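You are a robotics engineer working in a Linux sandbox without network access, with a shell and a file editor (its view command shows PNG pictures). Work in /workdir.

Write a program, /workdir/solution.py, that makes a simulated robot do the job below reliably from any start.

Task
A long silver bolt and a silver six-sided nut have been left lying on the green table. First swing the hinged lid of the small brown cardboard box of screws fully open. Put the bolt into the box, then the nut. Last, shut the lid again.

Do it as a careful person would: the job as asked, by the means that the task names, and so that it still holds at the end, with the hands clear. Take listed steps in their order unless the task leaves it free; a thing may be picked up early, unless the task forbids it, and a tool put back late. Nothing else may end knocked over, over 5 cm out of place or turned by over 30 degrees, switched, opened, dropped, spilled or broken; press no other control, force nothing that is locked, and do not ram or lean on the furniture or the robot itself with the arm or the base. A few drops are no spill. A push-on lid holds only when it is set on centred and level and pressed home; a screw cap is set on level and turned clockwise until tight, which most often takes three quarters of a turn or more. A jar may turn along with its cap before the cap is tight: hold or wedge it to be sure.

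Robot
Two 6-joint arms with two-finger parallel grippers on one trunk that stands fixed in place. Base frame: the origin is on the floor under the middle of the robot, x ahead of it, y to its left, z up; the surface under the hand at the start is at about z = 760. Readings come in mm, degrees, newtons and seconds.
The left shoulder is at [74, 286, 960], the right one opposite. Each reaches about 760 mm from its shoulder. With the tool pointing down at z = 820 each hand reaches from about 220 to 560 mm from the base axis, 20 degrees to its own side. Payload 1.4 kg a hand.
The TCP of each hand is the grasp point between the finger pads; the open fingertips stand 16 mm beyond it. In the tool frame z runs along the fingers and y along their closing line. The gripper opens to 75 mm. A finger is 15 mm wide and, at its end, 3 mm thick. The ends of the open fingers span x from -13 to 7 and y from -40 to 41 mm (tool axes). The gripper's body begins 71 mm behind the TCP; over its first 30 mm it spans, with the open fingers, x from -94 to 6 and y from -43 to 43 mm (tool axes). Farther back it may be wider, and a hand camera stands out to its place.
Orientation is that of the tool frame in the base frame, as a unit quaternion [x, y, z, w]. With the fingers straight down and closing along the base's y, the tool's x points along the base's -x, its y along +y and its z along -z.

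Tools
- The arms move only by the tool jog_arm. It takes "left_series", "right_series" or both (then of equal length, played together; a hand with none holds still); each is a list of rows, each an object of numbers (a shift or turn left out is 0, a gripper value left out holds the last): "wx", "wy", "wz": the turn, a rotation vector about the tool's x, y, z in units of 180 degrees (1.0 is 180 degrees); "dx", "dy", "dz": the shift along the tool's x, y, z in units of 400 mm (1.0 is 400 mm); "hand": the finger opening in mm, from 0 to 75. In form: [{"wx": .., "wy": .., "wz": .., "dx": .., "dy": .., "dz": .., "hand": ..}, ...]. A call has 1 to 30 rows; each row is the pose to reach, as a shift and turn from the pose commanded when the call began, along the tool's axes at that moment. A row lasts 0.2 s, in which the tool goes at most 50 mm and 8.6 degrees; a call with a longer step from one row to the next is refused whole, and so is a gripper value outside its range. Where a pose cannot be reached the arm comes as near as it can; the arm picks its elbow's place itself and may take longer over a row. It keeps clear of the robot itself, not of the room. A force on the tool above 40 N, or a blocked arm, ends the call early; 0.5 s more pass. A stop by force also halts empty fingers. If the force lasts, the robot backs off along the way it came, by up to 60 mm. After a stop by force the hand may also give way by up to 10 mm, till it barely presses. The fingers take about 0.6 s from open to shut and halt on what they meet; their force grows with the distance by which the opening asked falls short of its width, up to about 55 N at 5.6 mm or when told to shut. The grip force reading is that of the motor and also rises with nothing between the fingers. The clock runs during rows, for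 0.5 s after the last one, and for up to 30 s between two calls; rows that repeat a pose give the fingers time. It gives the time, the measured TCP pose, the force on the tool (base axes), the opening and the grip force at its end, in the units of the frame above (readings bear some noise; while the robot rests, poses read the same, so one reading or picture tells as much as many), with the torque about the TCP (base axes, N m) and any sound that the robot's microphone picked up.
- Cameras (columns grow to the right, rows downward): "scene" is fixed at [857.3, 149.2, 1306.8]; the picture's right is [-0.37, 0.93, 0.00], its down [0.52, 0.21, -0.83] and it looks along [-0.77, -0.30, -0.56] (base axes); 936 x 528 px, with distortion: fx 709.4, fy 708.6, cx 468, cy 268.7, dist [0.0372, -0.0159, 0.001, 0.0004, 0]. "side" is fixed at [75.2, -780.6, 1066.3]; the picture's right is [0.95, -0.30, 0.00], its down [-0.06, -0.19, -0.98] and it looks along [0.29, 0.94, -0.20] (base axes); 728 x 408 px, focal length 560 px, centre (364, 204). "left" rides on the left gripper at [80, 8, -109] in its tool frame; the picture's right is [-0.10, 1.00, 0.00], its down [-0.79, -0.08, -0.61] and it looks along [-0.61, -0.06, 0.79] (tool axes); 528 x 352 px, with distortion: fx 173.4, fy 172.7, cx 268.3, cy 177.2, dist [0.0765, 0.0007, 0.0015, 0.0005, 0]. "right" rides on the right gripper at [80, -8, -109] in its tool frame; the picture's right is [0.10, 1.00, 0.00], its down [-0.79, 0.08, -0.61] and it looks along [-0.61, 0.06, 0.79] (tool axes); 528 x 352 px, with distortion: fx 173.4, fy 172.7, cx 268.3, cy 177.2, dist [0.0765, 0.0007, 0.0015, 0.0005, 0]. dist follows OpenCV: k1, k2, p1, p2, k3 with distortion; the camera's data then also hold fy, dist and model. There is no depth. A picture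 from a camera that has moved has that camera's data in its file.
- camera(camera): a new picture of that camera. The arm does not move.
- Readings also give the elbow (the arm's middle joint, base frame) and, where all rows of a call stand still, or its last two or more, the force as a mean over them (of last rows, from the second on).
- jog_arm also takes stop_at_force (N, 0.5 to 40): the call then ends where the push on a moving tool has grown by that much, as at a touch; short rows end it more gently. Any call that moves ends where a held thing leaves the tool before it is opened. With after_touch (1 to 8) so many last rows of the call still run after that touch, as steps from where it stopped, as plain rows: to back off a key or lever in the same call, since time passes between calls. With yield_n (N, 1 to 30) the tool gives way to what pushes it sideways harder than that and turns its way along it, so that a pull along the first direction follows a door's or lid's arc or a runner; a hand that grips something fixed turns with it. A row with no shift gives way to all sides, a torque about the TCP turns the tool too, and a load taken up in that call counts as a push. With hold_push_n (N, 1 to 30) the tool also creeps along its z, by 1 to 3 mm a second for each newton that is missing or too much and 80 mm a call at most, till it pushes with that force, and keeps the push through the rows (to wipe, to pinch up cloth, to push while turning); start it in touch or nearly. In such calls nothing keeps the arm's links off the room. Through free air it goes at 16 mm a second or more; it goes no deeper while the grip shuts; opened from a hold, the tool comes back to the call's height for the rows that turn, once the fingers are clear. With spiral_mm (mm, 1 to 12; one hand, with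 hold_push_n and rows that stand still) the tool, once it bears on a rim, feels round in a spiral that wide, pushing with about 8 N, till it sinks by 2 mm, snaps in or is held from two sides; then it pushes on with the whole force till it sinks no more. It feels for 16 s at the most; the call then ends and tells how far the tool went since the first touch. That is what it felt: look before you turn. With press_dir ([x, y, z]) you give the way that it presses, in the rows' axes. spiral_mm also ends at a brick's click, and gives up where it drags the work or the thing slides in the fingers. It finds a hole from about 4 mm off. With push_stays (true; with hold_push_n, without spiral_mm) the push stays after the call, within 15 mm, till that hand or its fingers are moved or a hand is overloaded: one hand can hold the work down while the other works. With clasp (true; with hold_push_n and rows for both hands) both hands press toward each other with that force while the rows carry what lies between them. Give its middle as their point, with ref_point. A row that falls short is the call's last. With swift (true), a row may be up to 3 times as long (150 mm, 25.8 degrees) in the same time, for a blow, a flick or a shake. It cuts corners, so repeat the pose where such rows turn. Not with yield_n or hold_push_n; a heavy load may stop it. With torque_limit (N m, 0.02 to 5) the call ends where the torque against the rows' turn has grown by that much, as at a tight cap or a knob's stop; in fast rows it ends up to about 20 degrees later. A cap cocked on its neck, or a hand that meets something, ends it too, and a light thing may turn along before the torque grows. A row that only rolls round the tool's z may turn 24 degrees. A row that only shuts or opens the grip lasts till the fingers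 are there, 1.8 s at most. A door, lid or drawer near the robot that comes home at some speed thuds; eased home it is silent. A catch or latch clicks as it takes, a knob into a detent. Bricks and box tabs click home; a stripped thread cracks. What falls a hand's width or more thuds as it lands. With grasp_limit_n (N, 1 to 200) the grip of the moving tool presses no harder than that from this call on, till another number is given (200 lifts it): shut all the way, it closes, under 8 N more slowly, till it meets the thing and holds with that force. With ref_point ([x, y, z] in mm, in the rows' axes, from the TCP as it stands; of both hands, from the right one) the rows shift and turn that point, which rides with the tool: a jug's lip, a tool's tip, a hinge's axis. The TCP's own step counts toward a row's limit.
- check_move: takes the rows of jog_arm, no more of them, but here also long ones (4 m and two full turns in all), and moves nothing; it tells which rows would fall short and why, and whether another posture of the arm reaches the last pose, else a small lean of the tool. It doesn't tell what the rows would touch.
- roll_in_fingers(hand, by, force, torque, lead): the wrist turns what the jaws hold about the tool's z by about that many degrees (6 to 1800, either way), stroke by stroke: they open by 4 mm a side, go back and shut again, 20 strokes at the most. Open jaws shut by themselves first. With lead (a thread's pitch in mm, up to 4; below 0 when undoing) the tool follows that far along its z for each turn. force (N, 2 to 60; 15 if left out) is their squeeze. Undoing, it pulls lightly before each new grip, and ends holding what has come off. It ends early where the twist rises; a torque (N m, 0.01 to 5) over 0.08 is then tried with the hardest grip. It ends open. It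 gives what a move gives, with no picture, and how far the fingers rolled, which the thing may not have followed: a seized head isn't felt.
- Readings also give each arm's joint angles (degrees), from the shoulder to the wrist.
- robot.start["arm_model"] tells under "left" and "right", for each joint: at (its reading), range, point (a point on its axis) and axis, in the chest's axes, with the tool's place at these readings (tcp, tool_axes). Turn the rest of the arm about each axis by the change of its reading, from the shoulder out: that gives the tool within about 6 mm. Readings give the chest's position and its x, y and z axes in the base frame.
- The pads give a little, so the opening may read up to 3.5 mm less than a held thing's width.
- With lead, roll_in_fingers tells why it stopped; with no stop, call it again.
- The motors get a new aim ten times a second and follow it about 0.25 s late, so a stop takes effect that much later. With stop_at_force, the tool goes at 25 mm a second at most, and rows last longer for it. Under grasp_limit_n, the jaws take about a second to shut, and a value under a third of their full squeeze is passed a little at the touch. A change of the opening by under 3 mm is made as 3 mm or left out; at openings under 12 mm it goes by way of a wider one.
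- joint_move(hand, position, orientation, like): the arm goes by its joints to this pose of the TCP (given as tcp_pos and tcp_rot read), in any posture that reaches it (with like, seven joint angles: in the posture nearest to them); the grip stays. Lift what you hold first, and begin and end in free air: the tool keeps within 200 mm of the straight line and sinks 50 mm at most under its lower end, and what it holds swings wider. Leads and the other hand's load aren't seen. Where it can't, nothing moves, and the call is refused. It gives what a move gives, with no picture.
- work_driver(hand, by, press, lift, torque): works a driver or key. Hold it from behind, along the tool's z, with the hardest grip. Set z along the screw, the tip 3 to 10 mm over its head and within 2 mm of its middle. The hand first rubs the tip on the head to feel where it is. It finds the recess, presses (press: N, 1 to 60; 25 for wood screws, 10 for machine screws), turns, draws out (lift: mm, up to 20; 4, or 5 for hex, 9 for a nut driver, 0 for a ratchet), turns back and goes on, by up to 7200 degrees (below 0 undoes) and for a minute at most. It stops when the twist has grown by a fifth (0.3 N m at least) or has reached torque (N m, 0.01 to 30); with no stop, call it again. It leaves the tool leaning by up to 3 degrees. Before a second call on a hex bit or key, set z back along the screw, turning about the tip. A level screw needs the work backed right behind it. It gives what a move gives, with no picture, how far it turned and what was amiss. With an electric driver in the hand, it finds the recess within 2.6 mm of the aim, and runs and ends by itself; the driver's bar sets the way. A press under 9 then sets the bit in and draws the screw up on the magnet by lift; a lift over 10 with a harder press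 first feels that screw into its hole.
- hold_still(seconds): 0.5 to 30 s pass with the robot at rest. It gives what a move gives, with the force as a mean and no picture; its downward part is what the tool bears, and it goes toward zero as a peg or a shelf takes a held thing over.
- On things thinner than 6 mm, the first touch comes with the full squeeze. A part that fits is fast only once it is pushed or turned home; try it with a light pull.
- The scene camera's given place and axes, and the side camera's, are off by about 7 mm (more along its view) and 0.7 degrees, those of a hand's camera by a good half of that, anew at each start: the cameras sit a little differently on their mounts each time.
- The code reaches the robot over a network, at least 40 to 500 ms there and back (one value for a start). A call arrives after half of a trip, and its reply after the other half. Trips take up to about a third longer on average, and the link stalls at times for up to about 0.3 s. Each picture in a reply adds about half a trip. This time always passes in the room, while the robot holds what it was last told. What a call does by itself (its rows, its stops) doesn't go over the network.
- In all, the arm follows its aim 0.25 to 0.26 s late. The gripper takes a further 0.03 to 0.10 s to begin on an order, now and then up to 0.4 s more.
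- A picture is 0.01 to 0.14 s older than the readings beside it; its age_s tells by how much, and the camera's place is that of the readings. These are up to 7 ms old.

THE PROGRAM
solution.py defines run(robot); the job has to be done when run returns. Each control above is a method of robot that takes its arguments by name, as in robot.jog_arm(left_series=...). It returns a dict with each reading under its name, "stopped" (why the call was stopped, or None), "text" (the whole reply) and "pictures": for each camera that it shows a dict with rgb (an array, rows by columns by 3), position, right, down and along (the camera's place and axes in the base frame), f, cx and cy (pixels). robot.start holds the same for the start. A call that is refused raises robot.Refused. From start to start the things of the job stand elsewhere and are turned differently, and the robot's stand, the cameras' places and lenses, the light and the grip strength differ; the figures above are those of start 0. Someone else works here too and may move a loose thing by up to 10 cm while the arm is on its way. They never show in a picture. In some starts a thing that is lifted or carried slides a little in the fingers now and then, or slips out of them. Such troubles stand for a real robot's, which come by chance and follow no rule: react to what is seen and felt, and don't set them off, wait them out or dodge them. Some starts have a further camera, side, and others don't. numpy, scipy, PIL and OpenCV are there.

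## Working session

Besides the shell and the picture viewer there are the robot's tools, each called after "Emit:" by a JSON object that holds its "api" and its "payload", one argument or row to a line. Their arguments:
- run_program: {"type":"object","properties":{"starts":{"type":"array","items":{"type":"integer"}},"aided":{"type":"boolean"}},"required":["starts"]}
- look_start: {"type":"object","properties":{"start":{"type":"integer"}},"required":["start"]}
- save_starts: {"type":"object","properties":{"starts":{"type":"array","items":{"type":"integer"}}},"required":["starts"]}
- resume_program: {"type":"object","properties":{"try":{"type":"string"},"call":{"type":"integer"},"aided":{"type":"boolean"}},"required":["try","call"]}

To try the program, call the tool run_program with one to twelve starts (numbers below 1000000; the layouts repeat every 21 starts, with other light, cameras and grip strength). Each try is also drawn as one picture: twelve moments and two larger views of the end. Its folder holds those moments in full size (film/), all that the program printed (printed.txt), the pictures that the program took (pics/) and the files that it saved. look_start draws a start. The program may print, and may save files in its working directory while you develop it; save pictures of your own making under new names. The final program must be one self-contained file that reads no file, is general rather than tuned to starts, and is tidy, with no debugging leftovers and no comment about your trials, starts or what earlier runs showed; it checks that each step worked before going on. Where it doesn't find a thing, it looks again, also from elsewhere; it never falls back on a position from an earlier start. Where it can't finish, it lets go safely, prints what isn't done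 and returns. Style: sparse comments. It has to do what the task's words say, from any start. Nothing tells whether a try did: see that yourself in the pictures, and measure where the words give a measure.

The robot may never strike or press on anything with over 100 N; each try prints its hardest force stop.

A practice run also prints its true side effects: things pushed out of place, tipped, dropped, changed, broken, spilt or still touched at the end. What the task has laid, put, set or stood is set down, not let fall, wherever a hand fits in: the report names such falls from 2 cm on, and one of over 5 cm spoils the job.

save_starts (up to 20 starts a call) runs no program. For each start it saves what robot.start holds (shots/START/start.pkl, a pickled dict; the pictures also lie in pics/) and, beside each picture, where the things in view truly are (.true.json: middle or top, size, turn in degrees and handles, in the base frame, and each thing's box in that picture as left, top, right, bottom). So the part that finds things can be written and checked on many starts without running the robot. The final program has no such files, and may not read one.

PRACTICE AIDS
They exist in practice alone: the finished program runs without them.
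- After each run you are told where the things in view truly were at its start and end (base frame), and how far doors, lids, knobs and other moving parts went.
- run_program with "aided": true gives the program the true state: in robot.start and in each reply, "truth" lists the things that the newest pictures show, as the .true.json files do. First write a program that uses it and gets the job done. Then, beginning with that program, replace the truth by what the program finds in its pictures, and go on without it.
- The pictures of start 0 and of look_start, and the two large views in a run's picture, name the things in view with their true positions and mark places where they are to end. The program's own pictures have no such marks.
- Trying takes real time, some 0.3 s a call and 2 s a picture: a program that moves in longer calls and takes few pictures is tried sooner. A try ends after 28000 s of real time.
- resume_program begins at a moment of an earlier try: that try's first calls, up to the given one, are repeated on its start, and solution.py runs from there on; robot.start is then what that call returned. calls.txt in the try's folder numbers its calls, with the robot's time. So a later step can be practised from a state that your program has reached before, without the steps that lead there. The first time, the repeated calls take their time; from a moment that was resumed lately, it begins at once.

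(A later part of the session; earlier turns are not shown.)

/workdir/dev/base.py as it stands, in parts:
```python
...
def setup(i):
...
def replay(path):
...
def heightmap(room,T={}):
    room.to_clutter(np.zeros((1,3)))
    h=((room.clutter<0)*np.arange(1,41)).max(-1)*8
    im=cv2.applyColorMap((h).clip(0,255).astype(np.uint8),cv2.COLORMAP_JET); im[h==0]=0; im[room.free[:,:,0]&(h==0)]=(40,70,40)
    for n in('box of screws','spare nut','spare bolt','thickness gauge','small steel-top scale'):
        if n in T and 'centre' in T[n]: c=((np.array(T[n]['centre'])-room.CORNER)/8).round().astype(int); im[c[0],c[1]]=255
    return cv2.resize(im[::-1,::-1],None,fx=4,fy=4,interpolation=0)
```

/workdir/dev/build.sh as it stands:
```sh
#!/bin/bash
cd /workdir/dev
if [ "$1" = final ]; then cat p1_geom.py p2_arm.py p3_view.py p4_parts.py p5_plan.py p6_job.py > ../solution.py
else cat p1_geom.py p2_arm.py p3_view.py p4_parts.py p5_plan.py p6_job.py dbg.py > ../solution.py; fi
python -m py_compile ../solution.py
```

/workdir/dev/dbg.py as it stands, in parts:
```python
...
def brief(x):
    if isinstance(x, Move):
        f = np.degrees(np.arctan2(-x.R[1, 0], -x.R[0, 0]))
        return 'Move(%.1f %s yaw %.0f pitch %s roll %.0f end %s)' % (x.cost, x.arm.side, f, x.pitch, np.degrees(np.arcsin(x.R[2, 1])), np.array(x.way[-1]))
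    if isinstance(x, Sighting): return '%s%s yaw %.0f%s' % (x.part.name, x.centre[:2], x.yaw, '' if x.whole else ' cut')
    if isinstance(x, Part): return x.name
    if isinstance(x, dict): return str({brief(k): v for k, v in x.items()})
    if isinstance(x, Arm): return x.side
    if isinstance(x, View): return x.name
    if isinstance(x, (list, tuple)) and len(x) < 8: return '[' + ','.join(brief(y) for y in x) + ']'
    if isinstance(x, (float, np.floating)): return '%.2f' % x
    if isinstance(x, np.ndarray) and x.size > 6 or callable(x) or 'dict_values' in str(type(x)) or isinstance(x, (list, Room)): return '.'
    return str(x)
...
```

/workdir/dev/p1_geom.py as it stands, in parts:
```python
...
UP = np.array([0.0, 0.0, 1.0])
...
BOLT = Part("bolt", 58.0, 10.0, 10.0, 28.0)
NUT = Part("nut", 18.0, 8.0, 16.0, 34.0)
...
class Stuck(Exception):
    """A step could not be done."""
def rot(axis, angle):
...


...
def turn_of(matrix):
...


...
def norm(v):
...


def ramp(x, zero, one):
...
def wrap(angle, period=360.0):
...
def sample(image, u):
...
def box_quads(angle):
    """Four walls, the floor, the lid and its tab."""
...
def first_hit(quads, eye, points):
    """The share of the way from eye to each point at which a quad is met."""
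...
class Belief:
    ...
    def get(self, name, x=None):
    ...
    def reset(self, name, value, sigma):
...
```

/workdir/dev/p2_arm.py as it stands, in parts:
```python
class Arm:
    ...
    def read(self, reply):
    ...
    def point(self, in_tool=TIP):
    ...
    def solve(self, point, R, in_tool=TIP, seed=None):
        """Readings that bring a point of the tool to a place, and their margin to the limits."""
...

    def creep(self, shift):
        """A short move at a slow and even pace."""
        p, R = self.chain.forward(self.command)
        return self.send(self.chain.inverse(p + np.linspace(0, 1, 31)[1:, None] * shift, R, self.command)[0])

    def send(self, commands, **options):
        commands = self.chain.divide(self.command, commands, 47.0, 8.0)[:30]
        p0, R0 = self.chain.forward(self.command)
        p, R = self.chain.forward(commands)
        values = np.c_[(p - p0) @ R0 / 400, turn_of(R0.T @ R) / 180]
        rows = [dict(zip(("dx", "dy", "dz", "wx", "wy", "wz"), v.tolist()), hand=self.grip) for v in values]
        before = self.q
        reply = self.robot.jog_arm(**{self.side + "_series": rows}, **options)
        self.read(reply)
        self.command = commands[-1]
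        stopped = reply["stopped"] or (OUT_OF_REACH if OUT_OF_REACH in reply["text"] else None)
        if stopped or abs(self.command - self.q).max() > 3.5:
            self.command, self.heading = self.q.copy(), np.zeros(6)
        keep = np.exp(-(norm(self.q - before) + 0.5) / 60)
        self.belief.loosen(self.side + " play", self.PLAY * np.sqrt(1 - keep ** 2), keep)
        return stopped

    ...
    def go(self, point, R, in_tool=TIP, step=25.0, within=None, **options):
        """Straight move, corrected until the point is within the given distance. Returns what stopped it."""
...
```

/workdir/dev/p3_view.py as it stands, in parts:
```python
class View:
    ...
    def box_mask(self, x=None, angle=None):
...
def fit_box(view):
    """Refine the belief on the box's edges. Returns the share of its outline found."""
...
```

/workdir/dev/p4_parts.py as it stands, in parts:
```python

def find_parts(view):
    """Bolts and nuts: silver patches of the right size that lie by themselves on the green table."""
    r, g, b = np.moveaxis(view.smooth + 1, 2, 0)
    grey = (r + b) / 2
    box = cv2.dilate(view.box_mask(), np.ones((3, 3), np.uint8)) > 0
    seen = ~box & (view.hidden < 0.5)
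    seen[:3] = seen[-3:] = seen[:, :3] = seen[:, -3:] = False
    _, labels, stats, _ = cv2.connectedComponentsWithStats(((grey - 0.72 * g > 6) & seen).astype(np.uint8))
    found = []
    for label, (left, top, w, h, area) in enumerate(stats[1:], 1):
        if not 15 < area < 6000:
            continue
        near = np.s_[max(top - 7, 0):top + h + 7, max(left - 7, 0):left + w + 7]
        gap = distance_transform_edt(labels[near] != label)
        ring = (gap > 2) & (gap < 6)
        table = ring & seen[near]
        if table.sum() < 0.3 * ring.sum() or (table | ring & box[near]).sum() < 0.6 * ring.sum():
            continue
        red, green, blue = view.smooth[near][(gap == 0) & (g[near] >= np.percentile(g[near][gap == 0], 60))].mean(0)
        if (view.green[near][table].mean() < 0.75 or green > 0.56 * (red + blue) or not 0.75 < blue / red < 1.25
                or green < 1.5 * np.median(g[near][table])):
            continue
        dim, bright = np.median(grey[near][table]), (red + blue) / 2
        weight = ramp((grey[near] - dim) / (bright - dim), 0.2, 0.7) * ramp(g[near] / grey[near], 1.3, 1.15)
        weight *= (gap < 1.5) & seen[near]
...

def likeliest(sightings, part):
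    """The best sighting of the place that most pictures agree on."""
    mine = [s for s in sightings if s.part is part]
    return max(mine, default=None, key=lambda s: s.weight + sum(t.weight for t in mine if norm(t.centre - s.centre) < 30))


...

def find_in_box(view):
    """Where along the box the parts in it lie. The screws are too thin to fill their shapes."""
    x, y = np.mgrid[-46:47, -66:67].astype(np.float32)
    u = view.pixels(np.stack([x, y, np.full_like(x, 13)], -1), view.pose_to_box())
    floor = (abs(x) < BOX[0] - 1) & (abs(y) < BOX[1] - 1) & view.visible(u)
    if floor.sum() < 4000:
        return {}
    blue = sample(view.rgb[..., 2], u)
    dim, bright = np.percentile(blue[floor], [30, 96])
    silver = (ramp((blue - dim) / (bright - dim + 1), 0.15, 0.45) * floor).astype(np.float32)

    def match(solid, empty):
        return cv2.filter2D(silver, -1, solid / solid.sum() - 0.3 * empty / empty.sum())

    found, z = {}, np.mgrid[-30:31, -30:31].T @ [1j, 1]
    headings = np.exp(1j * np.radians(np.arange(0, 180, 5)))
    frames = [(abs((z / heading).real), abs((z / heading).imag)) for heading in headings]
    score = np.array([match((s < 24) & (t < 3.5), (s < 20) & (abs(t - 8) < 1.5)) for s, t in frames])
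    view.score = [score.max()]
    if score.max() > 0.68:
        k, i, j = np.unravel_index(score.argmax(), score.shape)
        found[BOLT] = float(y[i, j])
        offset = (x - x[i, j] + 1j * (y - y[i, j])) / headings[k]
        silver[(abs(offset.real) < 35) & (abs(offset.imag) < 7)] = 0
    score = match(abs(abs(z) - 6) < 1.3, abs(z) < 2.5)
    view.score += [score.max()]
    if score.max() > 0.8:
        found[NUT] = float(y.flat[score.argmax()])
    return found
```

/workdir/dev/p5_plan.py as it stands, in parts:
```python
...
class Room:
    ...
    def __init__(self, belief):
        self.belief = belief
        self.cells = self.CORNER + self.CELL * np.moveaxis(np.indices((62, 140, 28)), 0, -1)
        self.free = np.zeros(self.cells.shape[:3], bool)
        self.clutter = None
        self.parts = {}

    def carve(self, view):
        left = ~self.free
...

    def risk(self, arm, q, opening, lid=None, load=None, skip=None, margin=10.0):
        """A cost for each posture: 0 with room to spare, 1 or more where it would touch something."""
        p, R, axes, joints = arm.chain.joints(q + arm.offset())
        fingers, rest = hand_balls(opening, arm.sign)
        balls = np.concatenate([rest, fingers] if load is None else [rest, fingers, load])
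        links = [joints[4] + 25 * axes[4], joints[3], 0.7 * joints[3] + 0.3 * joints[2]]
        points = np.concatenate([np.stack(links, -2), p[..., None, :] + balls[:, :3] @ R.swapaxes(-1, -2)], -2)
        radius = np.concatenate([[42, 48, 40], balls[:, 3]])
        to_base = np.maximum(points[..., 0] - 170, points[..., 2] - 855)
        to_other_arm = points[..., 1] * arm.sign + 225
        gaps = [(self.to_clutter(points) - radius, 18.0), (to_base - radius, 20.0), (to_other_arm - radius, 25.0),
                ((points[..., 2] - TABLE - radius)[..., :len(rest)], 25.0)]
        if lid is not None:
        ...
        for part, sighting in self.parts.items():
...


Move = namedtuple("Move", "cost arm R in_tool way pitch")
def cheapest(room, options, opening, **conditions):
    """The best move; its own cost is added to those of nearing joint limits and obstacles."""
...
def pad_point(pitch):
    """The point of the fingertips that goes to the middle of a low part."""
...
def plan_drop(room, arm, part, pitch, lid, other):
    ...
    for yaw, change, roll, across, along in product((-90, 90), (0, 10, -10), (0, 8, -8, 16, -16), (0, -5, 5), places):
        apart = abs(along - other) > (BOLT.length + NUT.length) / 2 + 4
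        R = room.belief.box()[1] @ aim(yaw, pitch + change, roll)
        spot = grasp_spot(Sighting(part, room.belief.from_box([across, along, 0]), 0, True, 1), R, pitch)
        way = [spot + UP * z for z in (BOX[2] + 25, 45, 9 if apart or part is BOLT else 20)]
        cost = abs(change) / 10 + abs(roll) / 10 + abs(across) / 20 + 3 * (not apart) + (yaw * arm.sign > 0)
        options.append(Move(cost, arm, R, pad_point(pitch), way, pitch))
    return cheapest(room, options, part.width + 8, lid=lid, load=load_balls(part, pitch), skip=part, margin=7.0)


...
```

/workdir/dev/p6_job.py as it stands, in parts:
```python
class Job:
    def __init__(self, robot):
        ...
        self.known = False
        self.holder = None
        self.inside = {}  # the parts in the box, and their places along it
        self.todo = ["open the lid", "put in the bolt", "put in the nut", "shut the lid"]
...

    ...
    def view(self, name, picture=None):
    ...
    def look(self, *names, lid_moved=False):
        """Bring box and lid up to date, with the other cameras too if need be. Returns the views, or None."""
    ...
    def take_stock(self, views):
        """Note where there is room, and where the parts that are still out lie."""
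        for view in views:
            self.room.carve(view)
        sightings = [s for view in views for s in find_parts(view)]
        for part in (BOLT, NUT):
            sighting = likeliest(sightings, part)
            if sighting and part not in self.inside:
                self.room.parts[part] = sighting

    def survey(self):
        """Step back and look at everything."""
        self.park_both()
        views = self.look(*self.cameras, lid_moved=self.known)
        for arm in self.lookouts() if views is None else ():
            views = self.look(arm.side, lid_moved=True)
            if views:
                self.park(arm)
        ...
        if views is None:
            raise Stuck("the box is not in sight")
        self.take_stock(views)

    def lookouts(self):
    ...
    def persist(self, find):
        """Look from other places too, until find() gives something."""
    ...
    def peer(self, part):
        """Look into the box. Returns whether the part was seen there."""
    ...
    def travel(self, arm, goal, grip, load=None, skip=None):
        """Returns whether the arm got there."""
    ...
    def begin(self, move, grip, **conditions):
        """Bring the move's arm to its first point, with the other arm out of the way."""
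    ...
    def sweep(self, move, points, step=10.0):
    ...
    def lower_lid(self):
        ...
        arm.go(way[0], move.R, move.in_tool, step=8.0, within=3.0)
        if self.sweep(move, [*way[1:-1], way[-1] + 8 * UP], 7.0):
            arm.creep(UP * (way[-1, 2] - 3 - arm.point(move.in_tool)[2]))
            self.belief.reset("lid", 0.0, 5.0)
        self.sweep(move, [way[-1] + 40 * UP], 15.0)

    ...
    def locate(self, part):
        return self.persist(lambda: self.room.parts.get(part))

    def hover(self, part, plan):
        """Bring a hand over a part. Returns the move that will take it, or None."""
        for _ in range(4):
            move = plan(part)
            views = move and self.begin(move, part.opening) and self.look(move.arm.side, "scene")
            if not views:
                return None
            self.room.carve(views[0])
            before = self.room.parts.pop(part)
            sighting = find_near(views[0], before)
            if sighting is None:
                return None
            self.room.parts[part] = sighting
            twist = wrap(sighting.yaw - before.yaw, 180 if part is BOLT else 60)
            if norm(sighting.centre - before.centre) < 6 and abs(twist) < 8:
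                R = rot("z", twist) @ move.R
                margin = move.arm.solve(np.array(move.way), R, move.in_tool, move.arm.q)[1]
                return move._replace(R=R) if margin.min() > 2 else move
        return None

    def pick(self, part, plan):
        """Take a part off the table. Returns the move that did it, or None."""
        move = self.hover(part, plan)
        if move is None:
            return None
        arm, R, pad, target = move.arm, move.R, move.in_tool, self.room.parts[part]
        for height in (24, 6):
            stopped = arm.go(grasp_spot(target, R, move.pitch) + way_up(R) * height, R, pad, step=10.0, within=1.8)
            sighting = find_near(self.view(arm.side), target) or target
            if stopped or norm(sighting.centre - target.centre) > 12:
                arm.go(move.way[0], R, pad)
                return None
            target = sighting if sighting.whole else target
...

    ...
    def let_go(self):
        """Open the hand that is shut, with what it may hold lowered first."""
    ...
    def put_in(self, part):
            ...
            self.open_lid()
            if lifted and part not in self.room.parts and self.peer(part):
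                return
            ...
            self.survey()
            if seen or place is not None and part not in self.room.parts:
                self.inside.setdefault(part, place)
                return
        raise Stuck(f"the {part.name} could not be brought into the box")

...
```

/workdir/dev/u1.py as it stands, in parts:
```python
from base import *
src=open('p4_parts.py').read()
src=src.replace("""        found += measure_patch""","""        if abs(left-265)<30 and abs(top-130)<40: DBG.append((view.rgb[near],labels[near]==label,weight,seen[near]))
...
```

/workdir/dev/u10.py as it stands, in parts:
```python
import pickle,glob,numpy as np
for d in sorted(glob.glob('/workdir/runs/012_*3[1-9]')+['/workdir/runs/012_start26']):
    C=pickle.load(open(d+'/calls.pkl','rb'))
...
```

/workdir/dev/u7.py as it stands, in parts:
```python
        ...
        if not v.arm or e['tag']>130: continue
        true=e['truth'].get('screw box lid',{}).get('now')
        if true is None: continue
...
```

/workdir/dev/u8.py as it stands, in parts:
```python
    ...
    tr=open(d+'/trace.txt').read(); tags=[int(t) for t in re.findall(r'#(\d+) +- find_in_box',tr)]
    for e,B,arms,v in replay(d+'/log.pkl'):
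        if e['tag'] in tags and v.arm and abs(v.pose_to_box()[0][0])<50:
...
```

```bash
cd /workdir/dev; cp p4_parts.py bak/p4_b.py; python - <<'EOF'
def sub(f,a,b):
    s=open(f).read(); assert s.count(a)==1,(f,a,s.count(a)); open(f,'w').write(s.replace(a,b))
def cut(f,a,b,new):
    s=open(f).read(); i=s.index(a); j=s.index(b,i) if b else len(s); open(f,'w').write(s[:i]+new+s[j:])
cut('p2_arm.py','    def creep','    def send','')
sub('p6_job.py','''        if self.sweep(move, [*way[1:-1], way[-1] + 8 * UP], 7.0):
            arm.creep(UP * (way[-1, 2] - 3 - arm.point(move.in_tool)[2]))
''','''        if self.sweep(move, way[1:-1], 7.0) and self.sweep(move, [way[-1] - 3 * UP], 1.0):
''')
cut('p4_parts.py','def find_parts','    found = []\n    for label','''def find_parts(view, crowded=False):
    """Bolts and nuts on the table. crowded: also those that seem to touch a larger thing."""
    r, g, b = np.moveaxis(view.smooth + 1, 2, 0)
    pale = (r + b) / 2 - 0.72 * g
    box = cv2.dilate(view.box_mask(), np.ones((3, 3), np.uint8)) > 0
    found = silver_patches(view, pale > 6, box)
    for level in (6, 15, 30) if crowded else ():
        disc = cv2.getStructuringElement(cv2.MORPH_ELLIPSE, (27, 27))
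        large = cv2.morphologyEx((pale > level).astype(np.uint8), cv2.MORPH_OPEN, disc)
        more = silver_patches(view, pale > level, box | (cv2.dilate(large, np.ones((3, 3), np.uint8)) > 0))
        found += [s._replace(weight=0.3 * s.weight) for s in more if all(norm(s.centre - t.centre) > 20 for t in found)]
    return found


def silver_patches(view, pale, box):
    """Silver patches of a part's size, with green table around them where the box doesn't hide it."""
    r, g, b = np.moveaxis(view.smooth + 1, 2, 0)
    grey = (r + b) / 2
    seen = ~box & (view.hidden < 0.5)
    seen[:3] = seen[-3:] = seen[:, :3] = seen[:, -3:] = False
    _, labels, stats, _ = cv2.connectedComponentsWithStats((pale & seen).astype(np.uint8))
''')
sub('p4_parts.py','''    blue = sample(view.rgb[..., 2], u)
    dim, bright = np.percentile(blue[floor], [30, 96])
    silver = (ramp((blue - dim) / (bright - dim + 1), 0.15, 0.45) * floor).astype(np.float32)
''','''    red, _, blue = np.moveaxis(cv2.GaussianBlur(sample(view.rgb, u), (0, 0), 0.8) + 4, 2, 0)
    card, metal = np.percentile((blue / red)[floor], [30, 97])
    silver = (ramp((blue / red - card) / (metal - card + 0.001), 0.3, 0.6) * floor).astype(np.float32)
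''')
sub('p4_parts.py','score.max() > 0.68','score.max() > 0.74')
sub('p4_parts.py','score.max() > 0.8:','score.max() > 0.75:')
sub('p4_parts.py','offset.real) < 35','offset.real) < 33')
EOF
cat > u11.py <<'EOF'
from base import *
import glob,re,collections
N=collections.Counter(); FP=collections.Counter(); ims=[]
def check(name,v,T,cen):
    a=find_parts(v); b=find_parts(v,True)
    for k,S in (('plain',a),('extra',b[len(a):])):
        for s in S:
            t=np.array(T['spare '+s.part.name]['centre'])-cen; good=norm((s.centre-t)[:2])<30
            N[k,s.part.name,good]+=1
            if k=='extra' and good and 0: print('gain',name,s.part.name,s.whole)
            if not good: FP[k,s.part.name,tuple(np.round((s.centre+cen-T['box of screws']['centre'])[:2]/30).astype(int).tolist())]+=1
for i in range(0,40,2):
    s,T,B,arms,V=setup(i); cen=np.array(T['box of screws']['centre'])-B.box()[0]
    for k,v in V.items(): check((i,k),v,T,cen)
for d in sorted(glob.glob('/workdir/runs/012_*')):
    for e,B,arms,v in replay(d+'/log.pkl'):
        if 2<e['tag']<130 and 'spare bolt' in e['truth']:
            B.reset('lid',e['truth']['screw box lid']['now'],2); fit_box(v)
            check((d[-8:],e['tag']),v,e['truth'],np.array(e['truth']['box of screws']['centre'])-B.box()[0])
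            if d.endswith('t6') and e['tag'] in(34,42): print(e['tag'],find_parts(v,True))
print(sorted(N.items())); print([(k[0][0],k[1],k[2],n) for k,n in FP.most_common(30)])
EOF
python u11.py | sed 's/part=Part([^)]*)//g'
```

```text
34 [Sighting(, centre=array([507.8, 119.4, 760. ]), yaw=np.float64(93.02814407458115), whole=np.False_, weight=0.09), Sighting(, centre=array([537.9,  43.5, 760. ]), yaw=np.float64(-169.67594361634949), whole=np.False_, weight=np.float64(0.06663425814390388)), Sighting(, centre=array([542.2,  41.8, 760. ]), yaw=np.float64(26.24975247046723), whole=np.False_, weight=np.float64(0.06574155049095676))]
42 [Sighting(, centre=array([506.3, 120.6, 760. ]), yaw=np.float64(92.53846510798918), whole=np.False_, weight=0.09)]
[(('extra', 'bolt', np.False_), 595), (('extra', 'bolt', np.True_), 39), (('extra', 'nut', np.False_), 592), (('extra', 'nut', np.True_), 21), (('plain', 'bolt', np.False_), 70), (('plain', 'bolt', np.True_), 228), (('plain', 'nut', np.False_), 12), (('plain', 'nut', np.True_), 351)]
[('e', 'nut', (4, 13), 67), ('e', 'bolt', (4, 4), 64), ('e', 'bolt', (4, 11), 53), ('e', 'bolt', (4, -10), 50), ('e', 'bolt', (4, -15), 49), ('e', 'nut', (4, -9), 46), ('e', 'nut', (4, -5), 37), ('e', 'nut', (4, -4), 36), ('e', 'bolt', (4, 2), 34), ('e', 'bolt', (4, -1), 32), ('e', 'bolt', (4, -3), 31), ('e', 'nut', (6, 13), 31), ('e', 'nut', (4, -3), 30), ('e', 'nut', (3, 12), 30), ('e', 'nut', (4, -1), 29), ('e', 'bolt', (3, -9), 28), ('e', 'bolt', (3, 12), 25), ('e', 'nut', (4, -10), 22), ('e', 'nut', (4, 12), 21), ('e', 'nut', (5, -4), 18), ('p', 'bolt', (-6, -3), 18), ('p', 'bolt', (4, 14), 17), ('e', 'nut', (-2, 6), 16), ('e', 'nut', (3, 3), 15), ('e', 'nut', (4, 3), 14), ('e', 'bolt', (4, -9), 12), ('e', 'nut', (6, -4), 12), ('e', 'bolt', (6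, 14), 12), ('e', 'bolt', (4, -12), 11), ('e', 'bolt', (4, 13), 11)]
```

```bash
cd /workdir/dev; sed -i "s/            if not good: FP.*/            if not good and k=='plain': FP[name[0],v.name,s.part.name,bool(s.whole),round(float(s.weight),1),tuple(np.round((s.centre+cen)[:2]\/10).astype(int).tolist())]+=1/; s/b=find_parts(v,True)/b=a/; s/^print(sorted.*/[print(k,n) for k,n in FP.most_common(45)]/; /endswith/d" u11.py; python u11.py | tr -d "'()" | paste - - -
```

```text
_start39, scene, bolt, False, 0.3, 55, 41 15	2_start6, right, bolt, False, 0.3, 26, -9 9	_start38, right, bolt, False, 0.3, 26, -10 7
_start31, right, bolt, False, 0.3, 26, -9 5	_start36, left, bolt, False, 0.3, 26, 9 3	_start36, left, bolt, False, 0.3, 26, 8 3
_start39, right, nut, False, 0.2, 33, 10 3	_start39, right, bolt, False, 0.3, 26, -10 3	_start34, right, bolt, False, 0.3, 26, -8 2
_start39, scene, bolt, False, 0.3, 55, 42 2	0, scene, bolt, False, 0.3, 54, -13 1	8, scene, bolt, False, 0.3, 57, -8 1
8, side, bolt, False, 0.3, 56, 44 1	28, scene, bolt, False, 0.3, 54, -3 1	30, right, nut, False, 0.1, 49, 10 1
30, side, nut, False, 0.2, 49, 10 1	32, side, bolt, False, 0.3, 60, 12 1	_start12, left, bolt, False, 0.3, 52, 5 1
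_start26, right, bolt, False, 0.3, 26, -10 1	_start26, left, bolt, False, 0.3, 26, 11 1	_start26, left, bolt, False, 0.3, 27, 1 1
_start31, right, nut, False, 0.2, 36, 13 1	_start31, right, nut, False, 0.3, 55, -31 1	_start34, right, bolt, False, 0.3, 26, -9 1
_start34, left, bolt, False, 0.3, 27, 14 1	_start34, left, bolt, False, 0.3, 57, 43 1	_start34, left, bolt, False, 0.3, 57, 14 1
_start34, right, bolt, False, 0.3, 26, -10 1	_start36, right, bolt, False, 0.3, 26, -10 1	_start36, right, nut, False, 0.2, 32, 6 1
_start36, right, bolt, False, 0.3, 26, -11 1	_start38, right, nut, False, 0.2, 38, 5 1	_start38, right, nut, False, 0.2, 39, 5 1
_start38, left, bolt, False, 0.3, 57, 5 1	_start39, right, bolt, False, 0.3, 26, -9 1	_start39, left, nut, False, 0.3, 33, 9 1
_start39, left, nut, False, 0.3, 32, 9 1	_start39, left, bolt, False, 0.3, 57, 10 1	_start39, right, bolt, False, 0.2, 59, -10 1
2_start6, right, bolt, False, 0.3, 26, -7 1		
```

```bash
cd /workdir/dev; python - <<'EOF'
def sub(f,a,b):
    s=open(f).read(); assert s.count(a)==1,(f,a,s.count(a)); open(f,'w').write(s.replace(a,b))
def cut(f,a,b,new):
    s=open(f).read(); i=s.index(a); j=s.index(b,i) if b else len(s); open(f,'w').write(s[:i]+new+s[j:])
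P='p4_parts.py'; J='p6_job.py'; L='p5_plan.py'
cut(P,'def find_parts','def silver_patches','''def find_parts(view, crowded=False):
    """Bolts and nuts on the table. crowded: cut away larger things that they may seem to touch."""
    r, g, b = np.moveaxis(view.smooth + 1, 2, 0)
    pale = (r + b) / 2 - 0.72 * g
    box, rim = view.box_mask(), np.ones((3, 3), np.uint8)
    if not crowded:
        return silver_patches(view, pale > 6, cv2.dilate(box, rim) > 0)
    found, disc = [], cv2.getStructuringElement(cv2.MORPH_ELLIPSE, (27, 27))
    for level in (6, 15, 30):
        large = cv2.morphologyEx((pale > level).astype(np.uint8), cv2.MORPH_OPEN, disc)
        found += silver_patches(view, pale > level, cv2.dilate(box | large, rim) > 0)
    return found


''')
sub(P,'def silver_patches(view, pale, box):','def silver_patches(view, pale, covered):')
sub(P,"where the box doesn't hide it","where that isn't covered")
sub(P,'seen = ~box & ','seen = ~covered & ')
sub(P,'ring & box[near]','ring & covered[near]')
cut(P,'def likeliest','def find_in_box','''def likeliest(sightings):
    """The best sighting of the place that most pictures agree on, with the weight of them all."""
    def support(s):
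        return sum(t.weight for t in sightings if norm(t.centre - s.centre) < 30)

    best = max(sightings, key=lambda s: s.weight + support(s))
    return best._replace(weight=support(best))


def twist_between(before, after):
    return wrap(after.yaw - before.yaw, 180 if before.part is BOLT else 60)


def find_near(view, before):
    """The sighting that best matches an earlier one, if the part hasn't gone far."""
    def gap(s):
        return norm(s.centre - before.centre)

    near = [s for s in find_parts(view) if s.part is before.part and gap(s) < (140 if s.whole else 40)]
    if not near:
        near = [s for s in find_parts(view, crowded=True)
                if s.part is before.part and gap(s) < 18 and (s.part is NUT or abs(twist_between(before, s)) < 20)]
    return min(near, default=None, key=lambda s: gap(s) + 30 * (not s.whole))


''')
cut(J,'        for view in views:\n            self.room.carve','    def survey','''        for view in views:
            self.room.carve(view)
            self.sightings += find_parts(view)
        for part in (BOLT, NUT):
            mine = [s for s in self.sightings
                    if s.part is part and (s.whole or all(norm(s.centre - place) > 20 for place in self.empty))]
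            if mine and part not in self.inside:
                self.room.parts[part] = likeliest(mine)

    def on_table(self, part):
        """Where the part lies, if it was seen well."""
        sighting = self.room.parts.get(part)
        return sighting if sighting and sighting.weight >= 0.5 else None

''')
sub(J,'''            raise Stuck("the box is not in sight")
''','''            raise Stuck("the box is not in sight")
        self.sightings = [s._replace(weight=0.35) for s in self.room.parts.values()]
''')
sub(J,'''        self.holder = None
        self.inside''','''        self.sightings = []
        self.empty = []  # places where a closer look found no part
        self.holder = None
        self.inside''')
sub(J,'return self.persist(lambda: self.room.parts.get(part))','return self.persist(lambda: self.on_table(part)) or self.room.parts.get(part)')
cut(J,'    def hover','        arm, R, pad, target','''    def hover(self, part, plan):
        """Bring a hand over a part. Returns the move that will take it, or None."""
        for _ in range(4):
            move = plan(part)
            if move is None:
                return None
            views = self.begin(move, part.opening) and self.look(move.arm.side, "scene")
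            if not views:
                break
            self.room.carve(views[0])
            before = self.room.parts.pop(part)
            sighting = find_near(views[0], before)
            if sighting is None:
                self.empty.append(before.centre)
                break
            self.room.parts[part] = sighting
            twist = twist_between(before, sighting)
            if norm(sighting.centre - before.centre) < 6 and abs(twist) < 8:
                R = rot("z", twist) @ move.R
                margin = move.arm.solve(np.array(move.way), R, move.in_tool, move.arm.q)[1]
                return move._replace(R=R) if margin.min() > 2 else move
        self.room.failed[part].append(move.R)
        return None

    def pick(self, part, plan):
        """Take a part off the table. Returns the move that did it, or None."""
        move = self.hover(part, plan)
        if move is None:
            return None
''')
sub(J,'''                arm.go(move.way[0], R, pad)
''','''                self.room.failed[part] += [R] * bool(stopped)
                arm.go(move.way[0], R, pad)
''')
sub(J,'''            return move
        self.let_go()
''','''            return move
        self.room.failed[part].append(R)
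        self.let_go()
''')
sub(J,'if lifted and part not in self.room.parts and self.peer(part):','if lifted and not self.on_table(part) and self.peer(part):')
sub(J,'''            if seen or place is not None and part not in self.room.parts:
                self.inside.setdefault(part, place)
''','''            if seen or place is not None and not self.on_table(part):
                self.inside.setdefault(part, place)
                self.room.parts.pop(part, None)
''')
sub(L,'''        self.parts = {}
''','''        self.parts = {}
        self.failed = {BOLT: [], NUT: []}  # how the hand was turned in grasps that came to nothing
''')
sub(L,'''    def risk(self''','''    def hides(self, eye, centre, lid):
        """Whether the box is in the way of a camera's view of a spot on the table."""
        origin, R = self.belief.box()
        points = centre + np.array([[9, 0, 8], [-9, 0, 8], [0, 9, 8], [0, -9, 8]])
        return first_hit(box_quads(lid), (eye - origin) @ R, (points - origin) @ R).min() < 1

    def risk(self''')
sub(L,'''            options.append(Move(cost, arm, R, pad_point(pitch), way, pitch))
    return cheapest(room, options, part.opening, lid=lid''','''            cost += sum(3 * ramp(norm(turn_of(tried @ R.T)), 40, 10) for tried in room.failed[part])
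            if not room.hides(way[0] + R @ (arm.eye - pad_point(pitch)), sighting.centre, lid):
                options.append(Move(cost, arm, R, pad_point(pitch), way, pitch))
    return cheapest(room, options, part.opening, lid=lid''')
sub(L,'''        apart = abs(along - other) > (BOLT.length + NUT.length) / 2 + 4
''','''        overlap = max((BOLT.length + NUT.length) / 2 + 4 - abs(along - other), 0)
''')
sub(L,'9 if apart or part is BOLT else 20','20 if part is NUT and overlap > 8 else 9')
sub(L,'+ 3 * (not apart) +','+ min(overlap / 4, 4) +')
sub('dbg.py',"'' if x.whole else ' cut')","('' if x.whole else ' cut') + ' w%.1f' % x.weight)")
EOF
./build.sh; cat > tr.sh <<'EOF'
#!/bin/bash
for d in /workdir/runs/$1_start*; do echo "== ${d##*_}: $(tail -1 $d/printed.txt | cut -c1-100) | $(grep 'STOP\|< pick.*None\|find_in_box\|END\|> let_go\|> put_aside\|travel.*False\|find_near.*= None\|look.*= None\|< carry.*None' $d/trace.txt | sed 's/  */ /g; s/ end \[[^]]*\]//; s/^[ 0-9.]*//; s/- find_in_box [a-z]* = //; s/\(\.[0-9][0-9]\)[0-9]*/\1/g' | cut -c1-140 | head -${2:-12} | tr '\n' '|') lifts $(grep -c '> lift' $d/trace.txt) lowers $(grep -c '> lower' $d/trace.txt)"; done
EOF
cat > show.sh <<'EOF'
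#!/bin/bash
# show.sh RUN lo hi [all]
if [ -z "$4" ]; then F=' - go \|set_grip\|survey\|trim'; else F='zzzz'; fi
grep -v "$F" /workdir/runs/$1/trace.txt | sed 's/  */ /g; s/ true .*\] / T /' | cut -c1-150 | awk -F'#' -v lo=$2 -v hi=$3 '{split($2,a," "); if (a[1]>=lo && a[1]<=hi) print}'
EOF
chmod +x show.sh
```

```text
(no output)
```

Emit:
{"api": "run_program", "payload": {
  "starts": [6,12,39,21,22,23],
  "aided": true
}}

```text
start 6: the program ran to its end; ended at 196 s after 125 calls; force stops 0; side effects: none; picture: runs/014_start6/film.png
truly, at the start (base frame, mm): screw box lid middle [429.0, 0.0, 811.0], turned to -0.0 degrees (shut 0.0, open 115.0); spare bolt middle [511.0, 43.0, 769.0], turned -77.0 degrees; spare nut middle [467.0, -284.0, 764.0], turned -41.0 degrees; gauge zero key middle [569.0, -200.0, 921.0], slid to -0.0 (shut 0.0, open 2.0); box of screws middle [430.0, 0.0, 785.0], turned -90.0 degrees; orange gauge lifter middle [588.0, -175.0, 828.0], slid to -0.0 (shut 0.0, open 20.0); small steel-top scale tare button middle [564.0, -80.0, 779.0], slid to -0.0 (shut 0.0, open 2.0); thickness gauge middle [625.0, -200.0, 855.0], turned -90.0 degrees; small steel-top scale middle [650.0, -25.0, 769.0], turned -90.0 degrees
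truly, at the end (base frame, mm): screw box lid middle [430.0, 0.0, 811.0], turned to -0.0 degrees (shut 0.0, open 115.0); gauge zero key middle [569.0, -200.0, 921.0], slid to -0.0 (shut 0.0, open 2.0); orange gauge lifter middle [588.0, -175.0, 828.0], slid to -0.0 (shut 0.0, open 20.0); thickness gauge middle [625.0, -200.0, 855.0], turned -90.0 degrees; lot card middle [585.0, 460.0, 760.0], turned -97.0 degrees; box of screws middle [431.0, 0.0, 785.0], turned -90.0 degrees; blue tester clamp middle [664.0, -411.0, 816.0], turned to 61.9 degrees (shut 0.0, open 62.0); small steel-top scale tare button middle [564.0, -80.0, 779.0], slid to -0.0 (shut 0.0, open 2.0); insulating tape strip middle [552.0, 565.0, 763.0], turned -90.0 degrees; tester power switch middle [687.0, -328.0, 801.0], turned to 22.0 degrees (shut -22.0, open 22.0); tape liner plate middle [563.0, 588.0, 761.0], turned -90.0 degrees; insulating tape strip middle [552.0, 611.0, 763.0], turned -90.0 degrees; cell tray middle [705.0, 225.0, 766.0], turned -90.0 degrees
truly, parts that move: screw box lid turns from 0 (shut) to 115 (open) degrees: -0 at the start, -0 to 114.1 on the way, -0 at the end; gauge zero key slides from 0 (shut) to 2 (open) mm: -0 at the start, -0 to -0 on the way, -0 at the end; orange gauge lifter slides from 0 (shut) to 20 (open) mm: -0 at the start, -0 to -0 on the way, -0 at the end; small steel-top scale tare button slides from 0 (shut) to 2 (open) mm: -0 at the start, -0 to -0 on the way, -0 at the end; blue tester clamp turns from 0 (shut) to 62 (open) degrees: 61.9 at the start, 61.9 to 61.9 on the way, 61.9 at the end; tester power switch turns from -22 (shut) to 22 (open) degrees: 22 at the start, 22 to 22 on the way, 22 at the end; cell tabs turns from 0 (shut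) to 20 (open) degrees: -0 at the start, -0 to -0 on the way, -0 at the end; cell tabs turns from 0 (shut) to 20 (open) degrees: -0 at the start, -0 to -0 on the way, -0 at the end
Done: the bolt and the nut are in the box, and its lid is shut.

start 12: the program ran to its end; ended at 173 s after 97 calls; force stops 0; side effects: none; picture: runs/014_start12/film.png
truly, at the start (base frame, mm): screw box lid middle [379.0, -50.0, 811.0], turned to -0.0 degrees (shut 0.0, open 115.0); spare bolt middle [443.0, 107.0, 769.0], turned -153.0 degrees; spare nut middle [452.0, -131.0, 764.0], turned 129.0 degrees; gauge zero key middle [519.0, -250.0, 921.0], slid to -0.0 (shut 0.0, open 2.0); box of screws middle [380.0, -50.0, 785.0], turned -90.0 degrees; orange gauge lifter middle [538.0, -225.0, 828.0], slid to -0.0 (shut 0.0, open 20.0); small steel-top scale tare button middle [514.0, -130.0, 779.0], slid to -0.0 (shut 0.0, open 2.0); thickness gauge middle [575.0, -250.0, 855.0], turned -90.0 degrees; small steel-top scale middle [600.0, -75.0, 769.0], turned -90.0 degrees; blue tester clamp middle [614.0, -461.0, 816.0], turned to 61.9 degrees (shut 0.0, open 62.0)
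truly, at the end (base frame, mm): screw box lid middle [379.0, -50.0, 811.0], turned to 0.0 degrees (shut 0.0, open 115.0); gauge zero key middle [519.0, -250.0, 921.0], slid to -0.0 (shut 0.0, open 2.0); orange gauge lifter middle [538.0, -225.0, 828.0], slid to -0.0 (shut 0.0, open 20.0); lot card middle [535.0, 410.0, 760.0], turned -97.0 degrees; thickness gauge middle [575.0, -250.0, 855.0], turned -90.0 degrees; box of screws middle [380.0, -50.0, 785.0], turned -90.0 degrees; small steel-top scale tare button middle [514.0, -130.0, 779.0], slid to -0.0 (shut 0.0, open 2.0); insulating tape strip middle [502.0, 515.0, 763.0], turned -90.0 degrees; tape liner plate middle [513.0, 538.0, 761.0], turned -90.0 degrees; blue tester clamp middle [614.0, -461.0, 816.0], turned to 61.9 degrees (shut 0.0, open 62.0); insulating tape strip middle [502.0, 561.0, 763.0], turned -90.0 degrees; ink pad middle [664.0, 420.0, 767.0], turned -90.0 degrees; rubber stamp middle [615.0, 545.0, 799.0], turned -76.0 degrees; cell tray middle [655.0, 175.0, 766.0], turned -90.0 degrees; small steel-top scale middle [600.0, -75.0, 769.0], turned -90.0 degrees
truly, parts that move: screw box lid turns from 0 (shut) to 115 (open) degrees: -0 at the start, -0 to 114.7 on the way, 0 at the end; gauge zero key slides from 0 (shut) to 2 (open) mm: -0 at the start, -0 to -0 on the way, -0 at the end; orange gauge lifter slides from 0 (shut) to 20 (open) mm: -0 at the start, -0 to -0 on the way, -0 at the end; small steel-top scale tare button slides from 0 (shut) to 2 (open) mm: -0 at the start, -0 to -0 on the way, -0 at the end; blue tester clamp turns from 0 (shut) to 62 (open) degrees: 61.9 at the start, 61.9 to 61.9 on the way, 61.9 at the end
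Done: the bolt and the nut are in the box, and its lid is shut.

start 39: the program ran to its end; ended at 160 s after 100 calls; force stops 0; side effects: none; picture: runs/014_start39/film.png
truly, at the start (base frame, mm): screw box lid middle [429.0, 0.0, 811.0], turned to -0.0 degrees (shut 0.0, open 115.0); spare bolt middle [314.0, 111.0, 769.0], turned 122.0 degrees; spare nut middle [434.0, -83.0, 764.0], turned -67.0 degrees; gauge zero key middle [569.0, -200.0, 921.0], slid to -0.0 (shut 0.0, open 2.0); box of screws middle [430.0, 0.0, 785.0], turned -90.0 degrees; orange gauge lifter middle [588.0, -175.0, 828.0], slid to -0.0 (shut 0.0, open 20.0); small steel-top scale tare button middle [564.0, -80.0, 779.0], slid to -0.0 (shut 0.0, open 2.0); thickness gauge middle [625.0, -200.0, 855.0], turned -90.0 degrees; small steel-top scale middle [650.0, -25.0, 769.0], turned -90.0 degrees
truly, at the end (base frame, mm): screw box lid middle [429.0, 0.0, 811.0], turned to -0.0 degrees (shut 0.0, open 115.0); gauge zero key middle [569.0, -200.0, 921.0], slid to -0.0 (shut 0.0, open 2.0); orange gauge lifter middle [588.0, -175.0, 828.0], slid to -0.0 (shut 0.0, open 20.0); lot card middle [585.0, 460.0, 760.0], turned -97.0 degrees; thickness gauge middle [625.0, -200.0, 855.0], turned -90.0 degrees; box of screws middle [430.0, 0.0, 785.0], turned -90.0 degrees; blue tester clamp middle [664.0, -411.0, 816.0], turned to 61.9 degrees (shut 0.0, open 62.0); small steel-top scale tare button middle [564.0, -80.0, 779.0], slid to -0.0 (shut 0.0, open 2.0); insulating tape strip middle [552.0, 565.0, 763.0], turned -90.0 degrees; tape liner plate middle [563.0, 588.0, 761.0], turned -90.0 degrees; insulating tape strip middle [552.0, 611.0, 763.0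], turned -90.0 degrees; cell tray middle [705.0, 225.0, 766.0], turned -90.0 degrees
truly, parts that move: screw box lid turns from 0 (shut) to 115 (open) degrees: -0 at the start, -0 to 114.4 on the way, -0 at the end; gauge zero key slides from 0 (shut) to 2 (open) mm: -0 at the start, -0 to -0 on the way, -0 at the end; orange gauge lifter slides from 0 (shut) to 20 (open) mm: -0 at the start, -0 to -0 on the way, -0 at the end; small steel-top scale tare button slides from 0 (shut) to 2 (open) mm: -0 at the start, -0 to -0 on the way, -0 at the end; blue tester clamp turns from 0 (shut) to 62 (open) degrees: 61.9 at the start, 61.9 to 61.9 on the way, 61.9 at the end
Done: the bolt and the nut are in the box, and its lid is shut.

start 21: the program ran to its end; ended at 173 s after 104 calls; force stops 0; side effects: none; picture: runs/014_start21/film.png
truly, at the start (base frame, mm): screw box lid middle [429.0, -50.0, 811.0], turned to -0.0 degrees (shut 0.0, open 115.0); spare bolt middle [322.0, 33.0, 769.0], turned 78.0 degrees; spare nut middle [328.0, -259.0, 764.0], turned -26.0 degrees; gauge zero key middle [569.0, -250.0, 921.0], slid to -0.0 (shut 0.0, open 2.0); box of screws middle [430.0, -50.0, 785.0], turned -90.0 degrees; orange gauge lifter middle [588.0, -225.0, 828.0], slid to -0.0 (shut 0.0, open 20.0); small steel-top scale tare button middle [564.0, -130.0, 779.0], slid to -0.0 (shut 0.0, open 2.0); thickness gauge middle [625.0, -250.0, 855.0], turned -90.0 degrees; small steel-top scale middle [650.0, -75.0, 769.0], turned -90.0 degrees
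truly, at the end (base frame, mm): screw box lid middle [429.0, -50.0, 811.0], turned to -0.0 degrees (shut 0.0, open 115.0); orange gauge lifter middle [588.0, -225.0, 828.0], slid to -0.0 (shut 0.0, open 20.0); box of screws middle [430.0, -50.0, 785.0], turned -90.0 degrees; thickness gauge middle [625.0, -250.0, 855.0], turned -90.0 degrees; lot card middle [585.0, 410.0, 760.0], turned -97.0 degrees; small steel-top scale tare button middle [564.0, -130.0, 779.0], slid to -0.0 (shut 0.0, open 2.0); insulating tape strip middle [552.0, 515.0, 763.0], turned -90.0 degrees; tape liner plate middle [563.0, 538.0, 761.0], turned -90.0 degrees; insulating tape strip middle [552.0, 561.0, 763.0], turned -90.0 degrees; blue tester clamp middle [664.0, -461.0, 816.0], turned to 61.9 degrees (shut 0.0, open 62.0); small steel-top scale middle [650.0, -75.0, 769.0], turned -90.0 degrees
truly, parts that move: screw box lid turns from 0 (shut) to 115 (open) degrees: -0 at the start, -0 to 112.4 on the way, -0 at the end; gauge zero key slides from 0 (shut) to 2 (open) mm: -0 at the start, -0 to -0 on the way, -0 at the end; orange gauge lifter slides from 0 (shut) to 20 (open) mm: -0 at the start, -0 to -0 on the way, -0 at the end; small steel-top scale tare button slides from 0 (shut) to 2 (open) mm: -0 at the start, -0 to -0 on the way, -0 at the end; blue tester clamp turns from 0 (shut) to 62 (open) degrees: 61.9 at the start, 61.9 to 61.9 on the way, 61.9 at the end
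Done: the bolt and the nut are in the box, and its lid is shut.

start 22: the program ran to its end; ended at 167 s after 101 calls; force stops 0; side effects: none; picture: runs/014_start22/film.png
truly, at the start (base frame, mm): screw box lid middle [429.0, 50.0, 811.0], turned to -0.0 degrees (shut 0.0, open 115.0); spare bolt middle [479.0, 240.0, 769.0], turned 57.0 degrees; box of screws top [430.0, 50.0, 761.0], turned -90.0 degrees; spare nut middle [349.0, -95.0, 764.0], turned -154.0 degrees; box of screws middle [430.0, 50.0, 785.0], turned -90.0 degrees; gauge zero key middle [569.0, -150.0, 921.0], slid to -0.0 (shut 0.0, open 2.0); orange gauge lifter middle [588.0, -125.0, 828.0], slid to -0.0 (shut 0.0, open 20.0); small steel-top scale tare button middle [564.0, -30.0, 779.0], slid to -0.0 (shut 0.0, open 2.0); thickness gauge middle [625.0, -150.0, 855.0], turned -90.0 degrees; small steel-top scale middle [650.0, 25.0, 769.0], turned -90.0 degrees; cell tray middle [705.0, 275.0, 766.0], turned -90.0 degrees
truly, at the end (base frame, mm): screw box lid middle [430.0, 50.0, 811.0], turned to -0.0 degrees (shut 0.0, open 115.0); box of screws top [431.0, 50.0, 761.0], turned -90.0 degrees; gauge zero key middle [569.0, -150.0, 921.0], slid to -0.0 (shut 0.0, open 2.0); box of screws middle [431.0, 50.0, 785.0], turned -90.0 degrees; orange gauge lifter middle [588.0, -125.0, 828.0], slid to -0.0 (shut 0.0, open 20.0); blue tester clamp middle [664.0, -361.0, 816.0], turned to 61.9 degrees (shut 0.0, open 62.0); thickness gauge middle [625.0, -150.0, 855.0], turned -90.0 degrees; lot card middle [585.0, 510.0, 760.0], turned -97.0 degrees; tester power switch middle [687.0, -278.0, 801.0], turned to 22.0 degrees (shut -22.0, open 22.0); small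 steel-top scale tare button middle [564.0, -30.0, 779.0], slid to -0.0 (shut 0.0, open 2.0); insulating tape strip middle [552.0, 615.0, 763.0], turned -90.0 degrees; cell tray middle [705.0, 275.0, 766.0], turned -90.0 degrees; battery cell middle [375.0, -725.0, 862.0], turned -88.0 degrees; battery cell middle [276.0, -728.0, 862.0], turned -89.0 degrees; tape liner plate middle [563.0, 638.0, 761.0], turned -90.0 degrees; battery cell middle [474.0, -723.0, 862.0], turned -89.0 degrees
truly, parts that move: screw box lid turns from 0 (shut) to 115 (open) degrees: -0 at the start, -0 to 113.4 on the way, -0 at the end; gauge zero key slides from 0 (shut) to 2 (open) mm: -0 at the start, -0 to -0 on the way, -0 at the end; orange gauge lifter slides from 0 (shut) to 20 (open) mm: -0 at the start, -0 to -0 on the way, -0 at the end; small steel-top scale tare button slides from 0 (shut) to 2 (open) mm: -0 at the start, -0 to -0 on the way, -0 at the end; blue tester clamp turns from 0 (shut) to 62 (open) degrees: 61.9 at the start, 61.9 to 61.9 on the way, 61.9 at the end; tester power switch turns from -22 (shut) to 22 (open) degrees: 22 at the start, 22 to 22 on the way, 22 at the end
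Done: the bolt and the nut are in the box, and its lid is shut.

start 23: the program ran to its end; ended at 179 s after 106 calls; force stops 0; side effects: none; picture: runs/014_start23/film.png
truly, at the start (base frame, mm): screw box lid middle [479.0, 50.0, 811.0], turned to -0.0 degrees (shut 0.0, open 115.0); spare bolt middle [388.0, 259.0, 769.0], turned -40.0 degrees; box of screws top [480.0, 50.0, 761.0], turned -90.0 degrees; spare nut middle [427.0, -144.0, 764.0], turned 170.0 degrees; box of screws middle [480.0, 50.0, 785.0], turned -90.0 degrees; small steel-top scale tare button middle [614.0, -30.0, 779.0], slid to -0.0 (shut 0.0, open 2.0); orange gauge lifter middle [638.0, -125.0, 828.0], slid to -0.0 (shut 0.0, open 20.0)
truly, at the end (base frame, mm): screw box lid middle [479.0, 50.0, 811.0], turned to -0.0 degrees (shut 0.0, open 115.0); box of screws top [480.0, 50.0, 761.0], turned -90.0 degrees; box of screws middle [480.0, 50.0, 785.0], turned -90.0 degrees; orange gauge lifter middle [638.0, -125.0, 828.0], slid to -0.0 (shut 0.0, open 20.0); battery cell middle [326.0, -728.0, 862.0], turned -89.0 degrees; lot card middle [635.0, 510.0, 760.0], turned -97.0 degrees; thickness gauge middle [675.0, -150.0, 855.0], turned -90.0 degrees; blue tester clamp middle [714.0, -361.0, 816.0], turned to 61.9 degrees (shut 0.0, open 62.0)
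truly, parts that move: screw box lid turns from 0 (shut) to 115 (open) degrees: -0 at the start, -0 to 116.3 on the way, -0 at the end; small steel-top scale tare button slides from 0 (shut) to 2 (open) mm: -0 at the start, -0 to -0 on the way, -0 at the end; orange gauge lifter slides from 0 (shut) to 20 (open) mm: -0 at the start, -0 to -0 on the way, -0 at the end; blue tester clamp turns from 0 (shut) to 62 (open) degrees: 61.9 at the start, 61.9 to 61.9 on the way, 61.9 at the end; gauge zero key slides from 0 (shut) to 2 (open) mm: -0 at the start, -0 to -0 on the way, -0 at the end; top pedestal drawer slides from 0 (shut) to 455 (open) mm: 0 at the start, 0 to 0 on the way, 0 at the end
Done: the bolt and the nut are in the box, and its lid is shut.
```

```bash
cd /workdir/dev; ./tr.sh 014
```

```text
== start12: Done: the bolt and the nut are in the box, and its lid is shut. | #49 {'bolt': 14.0} score [0.92, 0.69] |#77 {'bolt': 20.0, 'nut': -34.0} score [0.93, 0.85] |#97 END worst screw 9.0 [('bolt', [380.0, -38.0, 770.0], -91.0, 0), ('nut', [379.0, -84.0, 771.0], -89.0, 4)]| lifts 1 lowers 1
== start21: Done: the bolt and the nut are in the box, and its lid is shut. | #60 {'bolt': 6.0} score [0.89, 0.61] |#85 {'bolt': 11.0, 'nut': -33.0} score [0.93, 0.99] |#104 END worst screw 22.0 [('bolt', [430.0, -37.0, 770.0], 89.0, 0), ('nut', [430.0, -84.0, 772.0], -30.0, 2)]| lifts 1 lowers 1
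== start22: Done: the bolt and the nut are in the box, and its lid is shut. | #52 {'bolt': 5.0, 'nut': 4.0} score [0.87, 0.75] |#83 {'bolt': 4.0} score [0.87, 0.69] |#101 END worst screw 33.0 [('bolt', [430.0, 61.0, 770.0], 86.0, 0), ('nut', [430.0, 17.0, 768.0], -150.0, 21)]| lifts 1 lowers 1
== start23: Done: the bolt and the nut are in the box, and its lid is shut. | #53 {'bolt': 15.0} score [0.93, 0.73] |#85 {'bolt': 17.0, 'nut': -31.0} score [0.92, 0.79] |#106 END worst screw 57.0 [('bolt', [484.0, 66.0, 770.0], -85.0, 60), ('nut', [483.0, 18.0, 769.0], 150.0, 25)]| lifts 1 lowers 1
== start39: Done: the bolt and the nut are in the box, and its lid is shut. | #53 {'bolt': 3.0} score [0.89, 0.70] |#82 {'bolt': 14.0} score [0.89, 0.60] |#100 END worst screw 8.0 [('bolt', [429.0, 11.0, 770.0], 89.0, 0), ('nut', [428.0, -36.0, 769.0], 84.0, 26)]| lifts 1 lowers 1
== start6: Done: the bolt and the nut are in the box, and its lid is shut. | #19 > put_aside bolt Move(6.5 right yaw 103 pitch 15 roll -8)|#24 > let_go |#75 {'bolt': 14.0} score [0.94, 0.64] |#106 {'bolt': 15.0, 'nut': -31.0} score [0.94, 0.93] |#125 END worst screw 33.0 [('bolt', [430.0, 13.0, 770.0], -87.0, 60), ('nut', [431.0, -32.0, 771.0], -23.0, 6)]| lifts 1 lowers 1
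```

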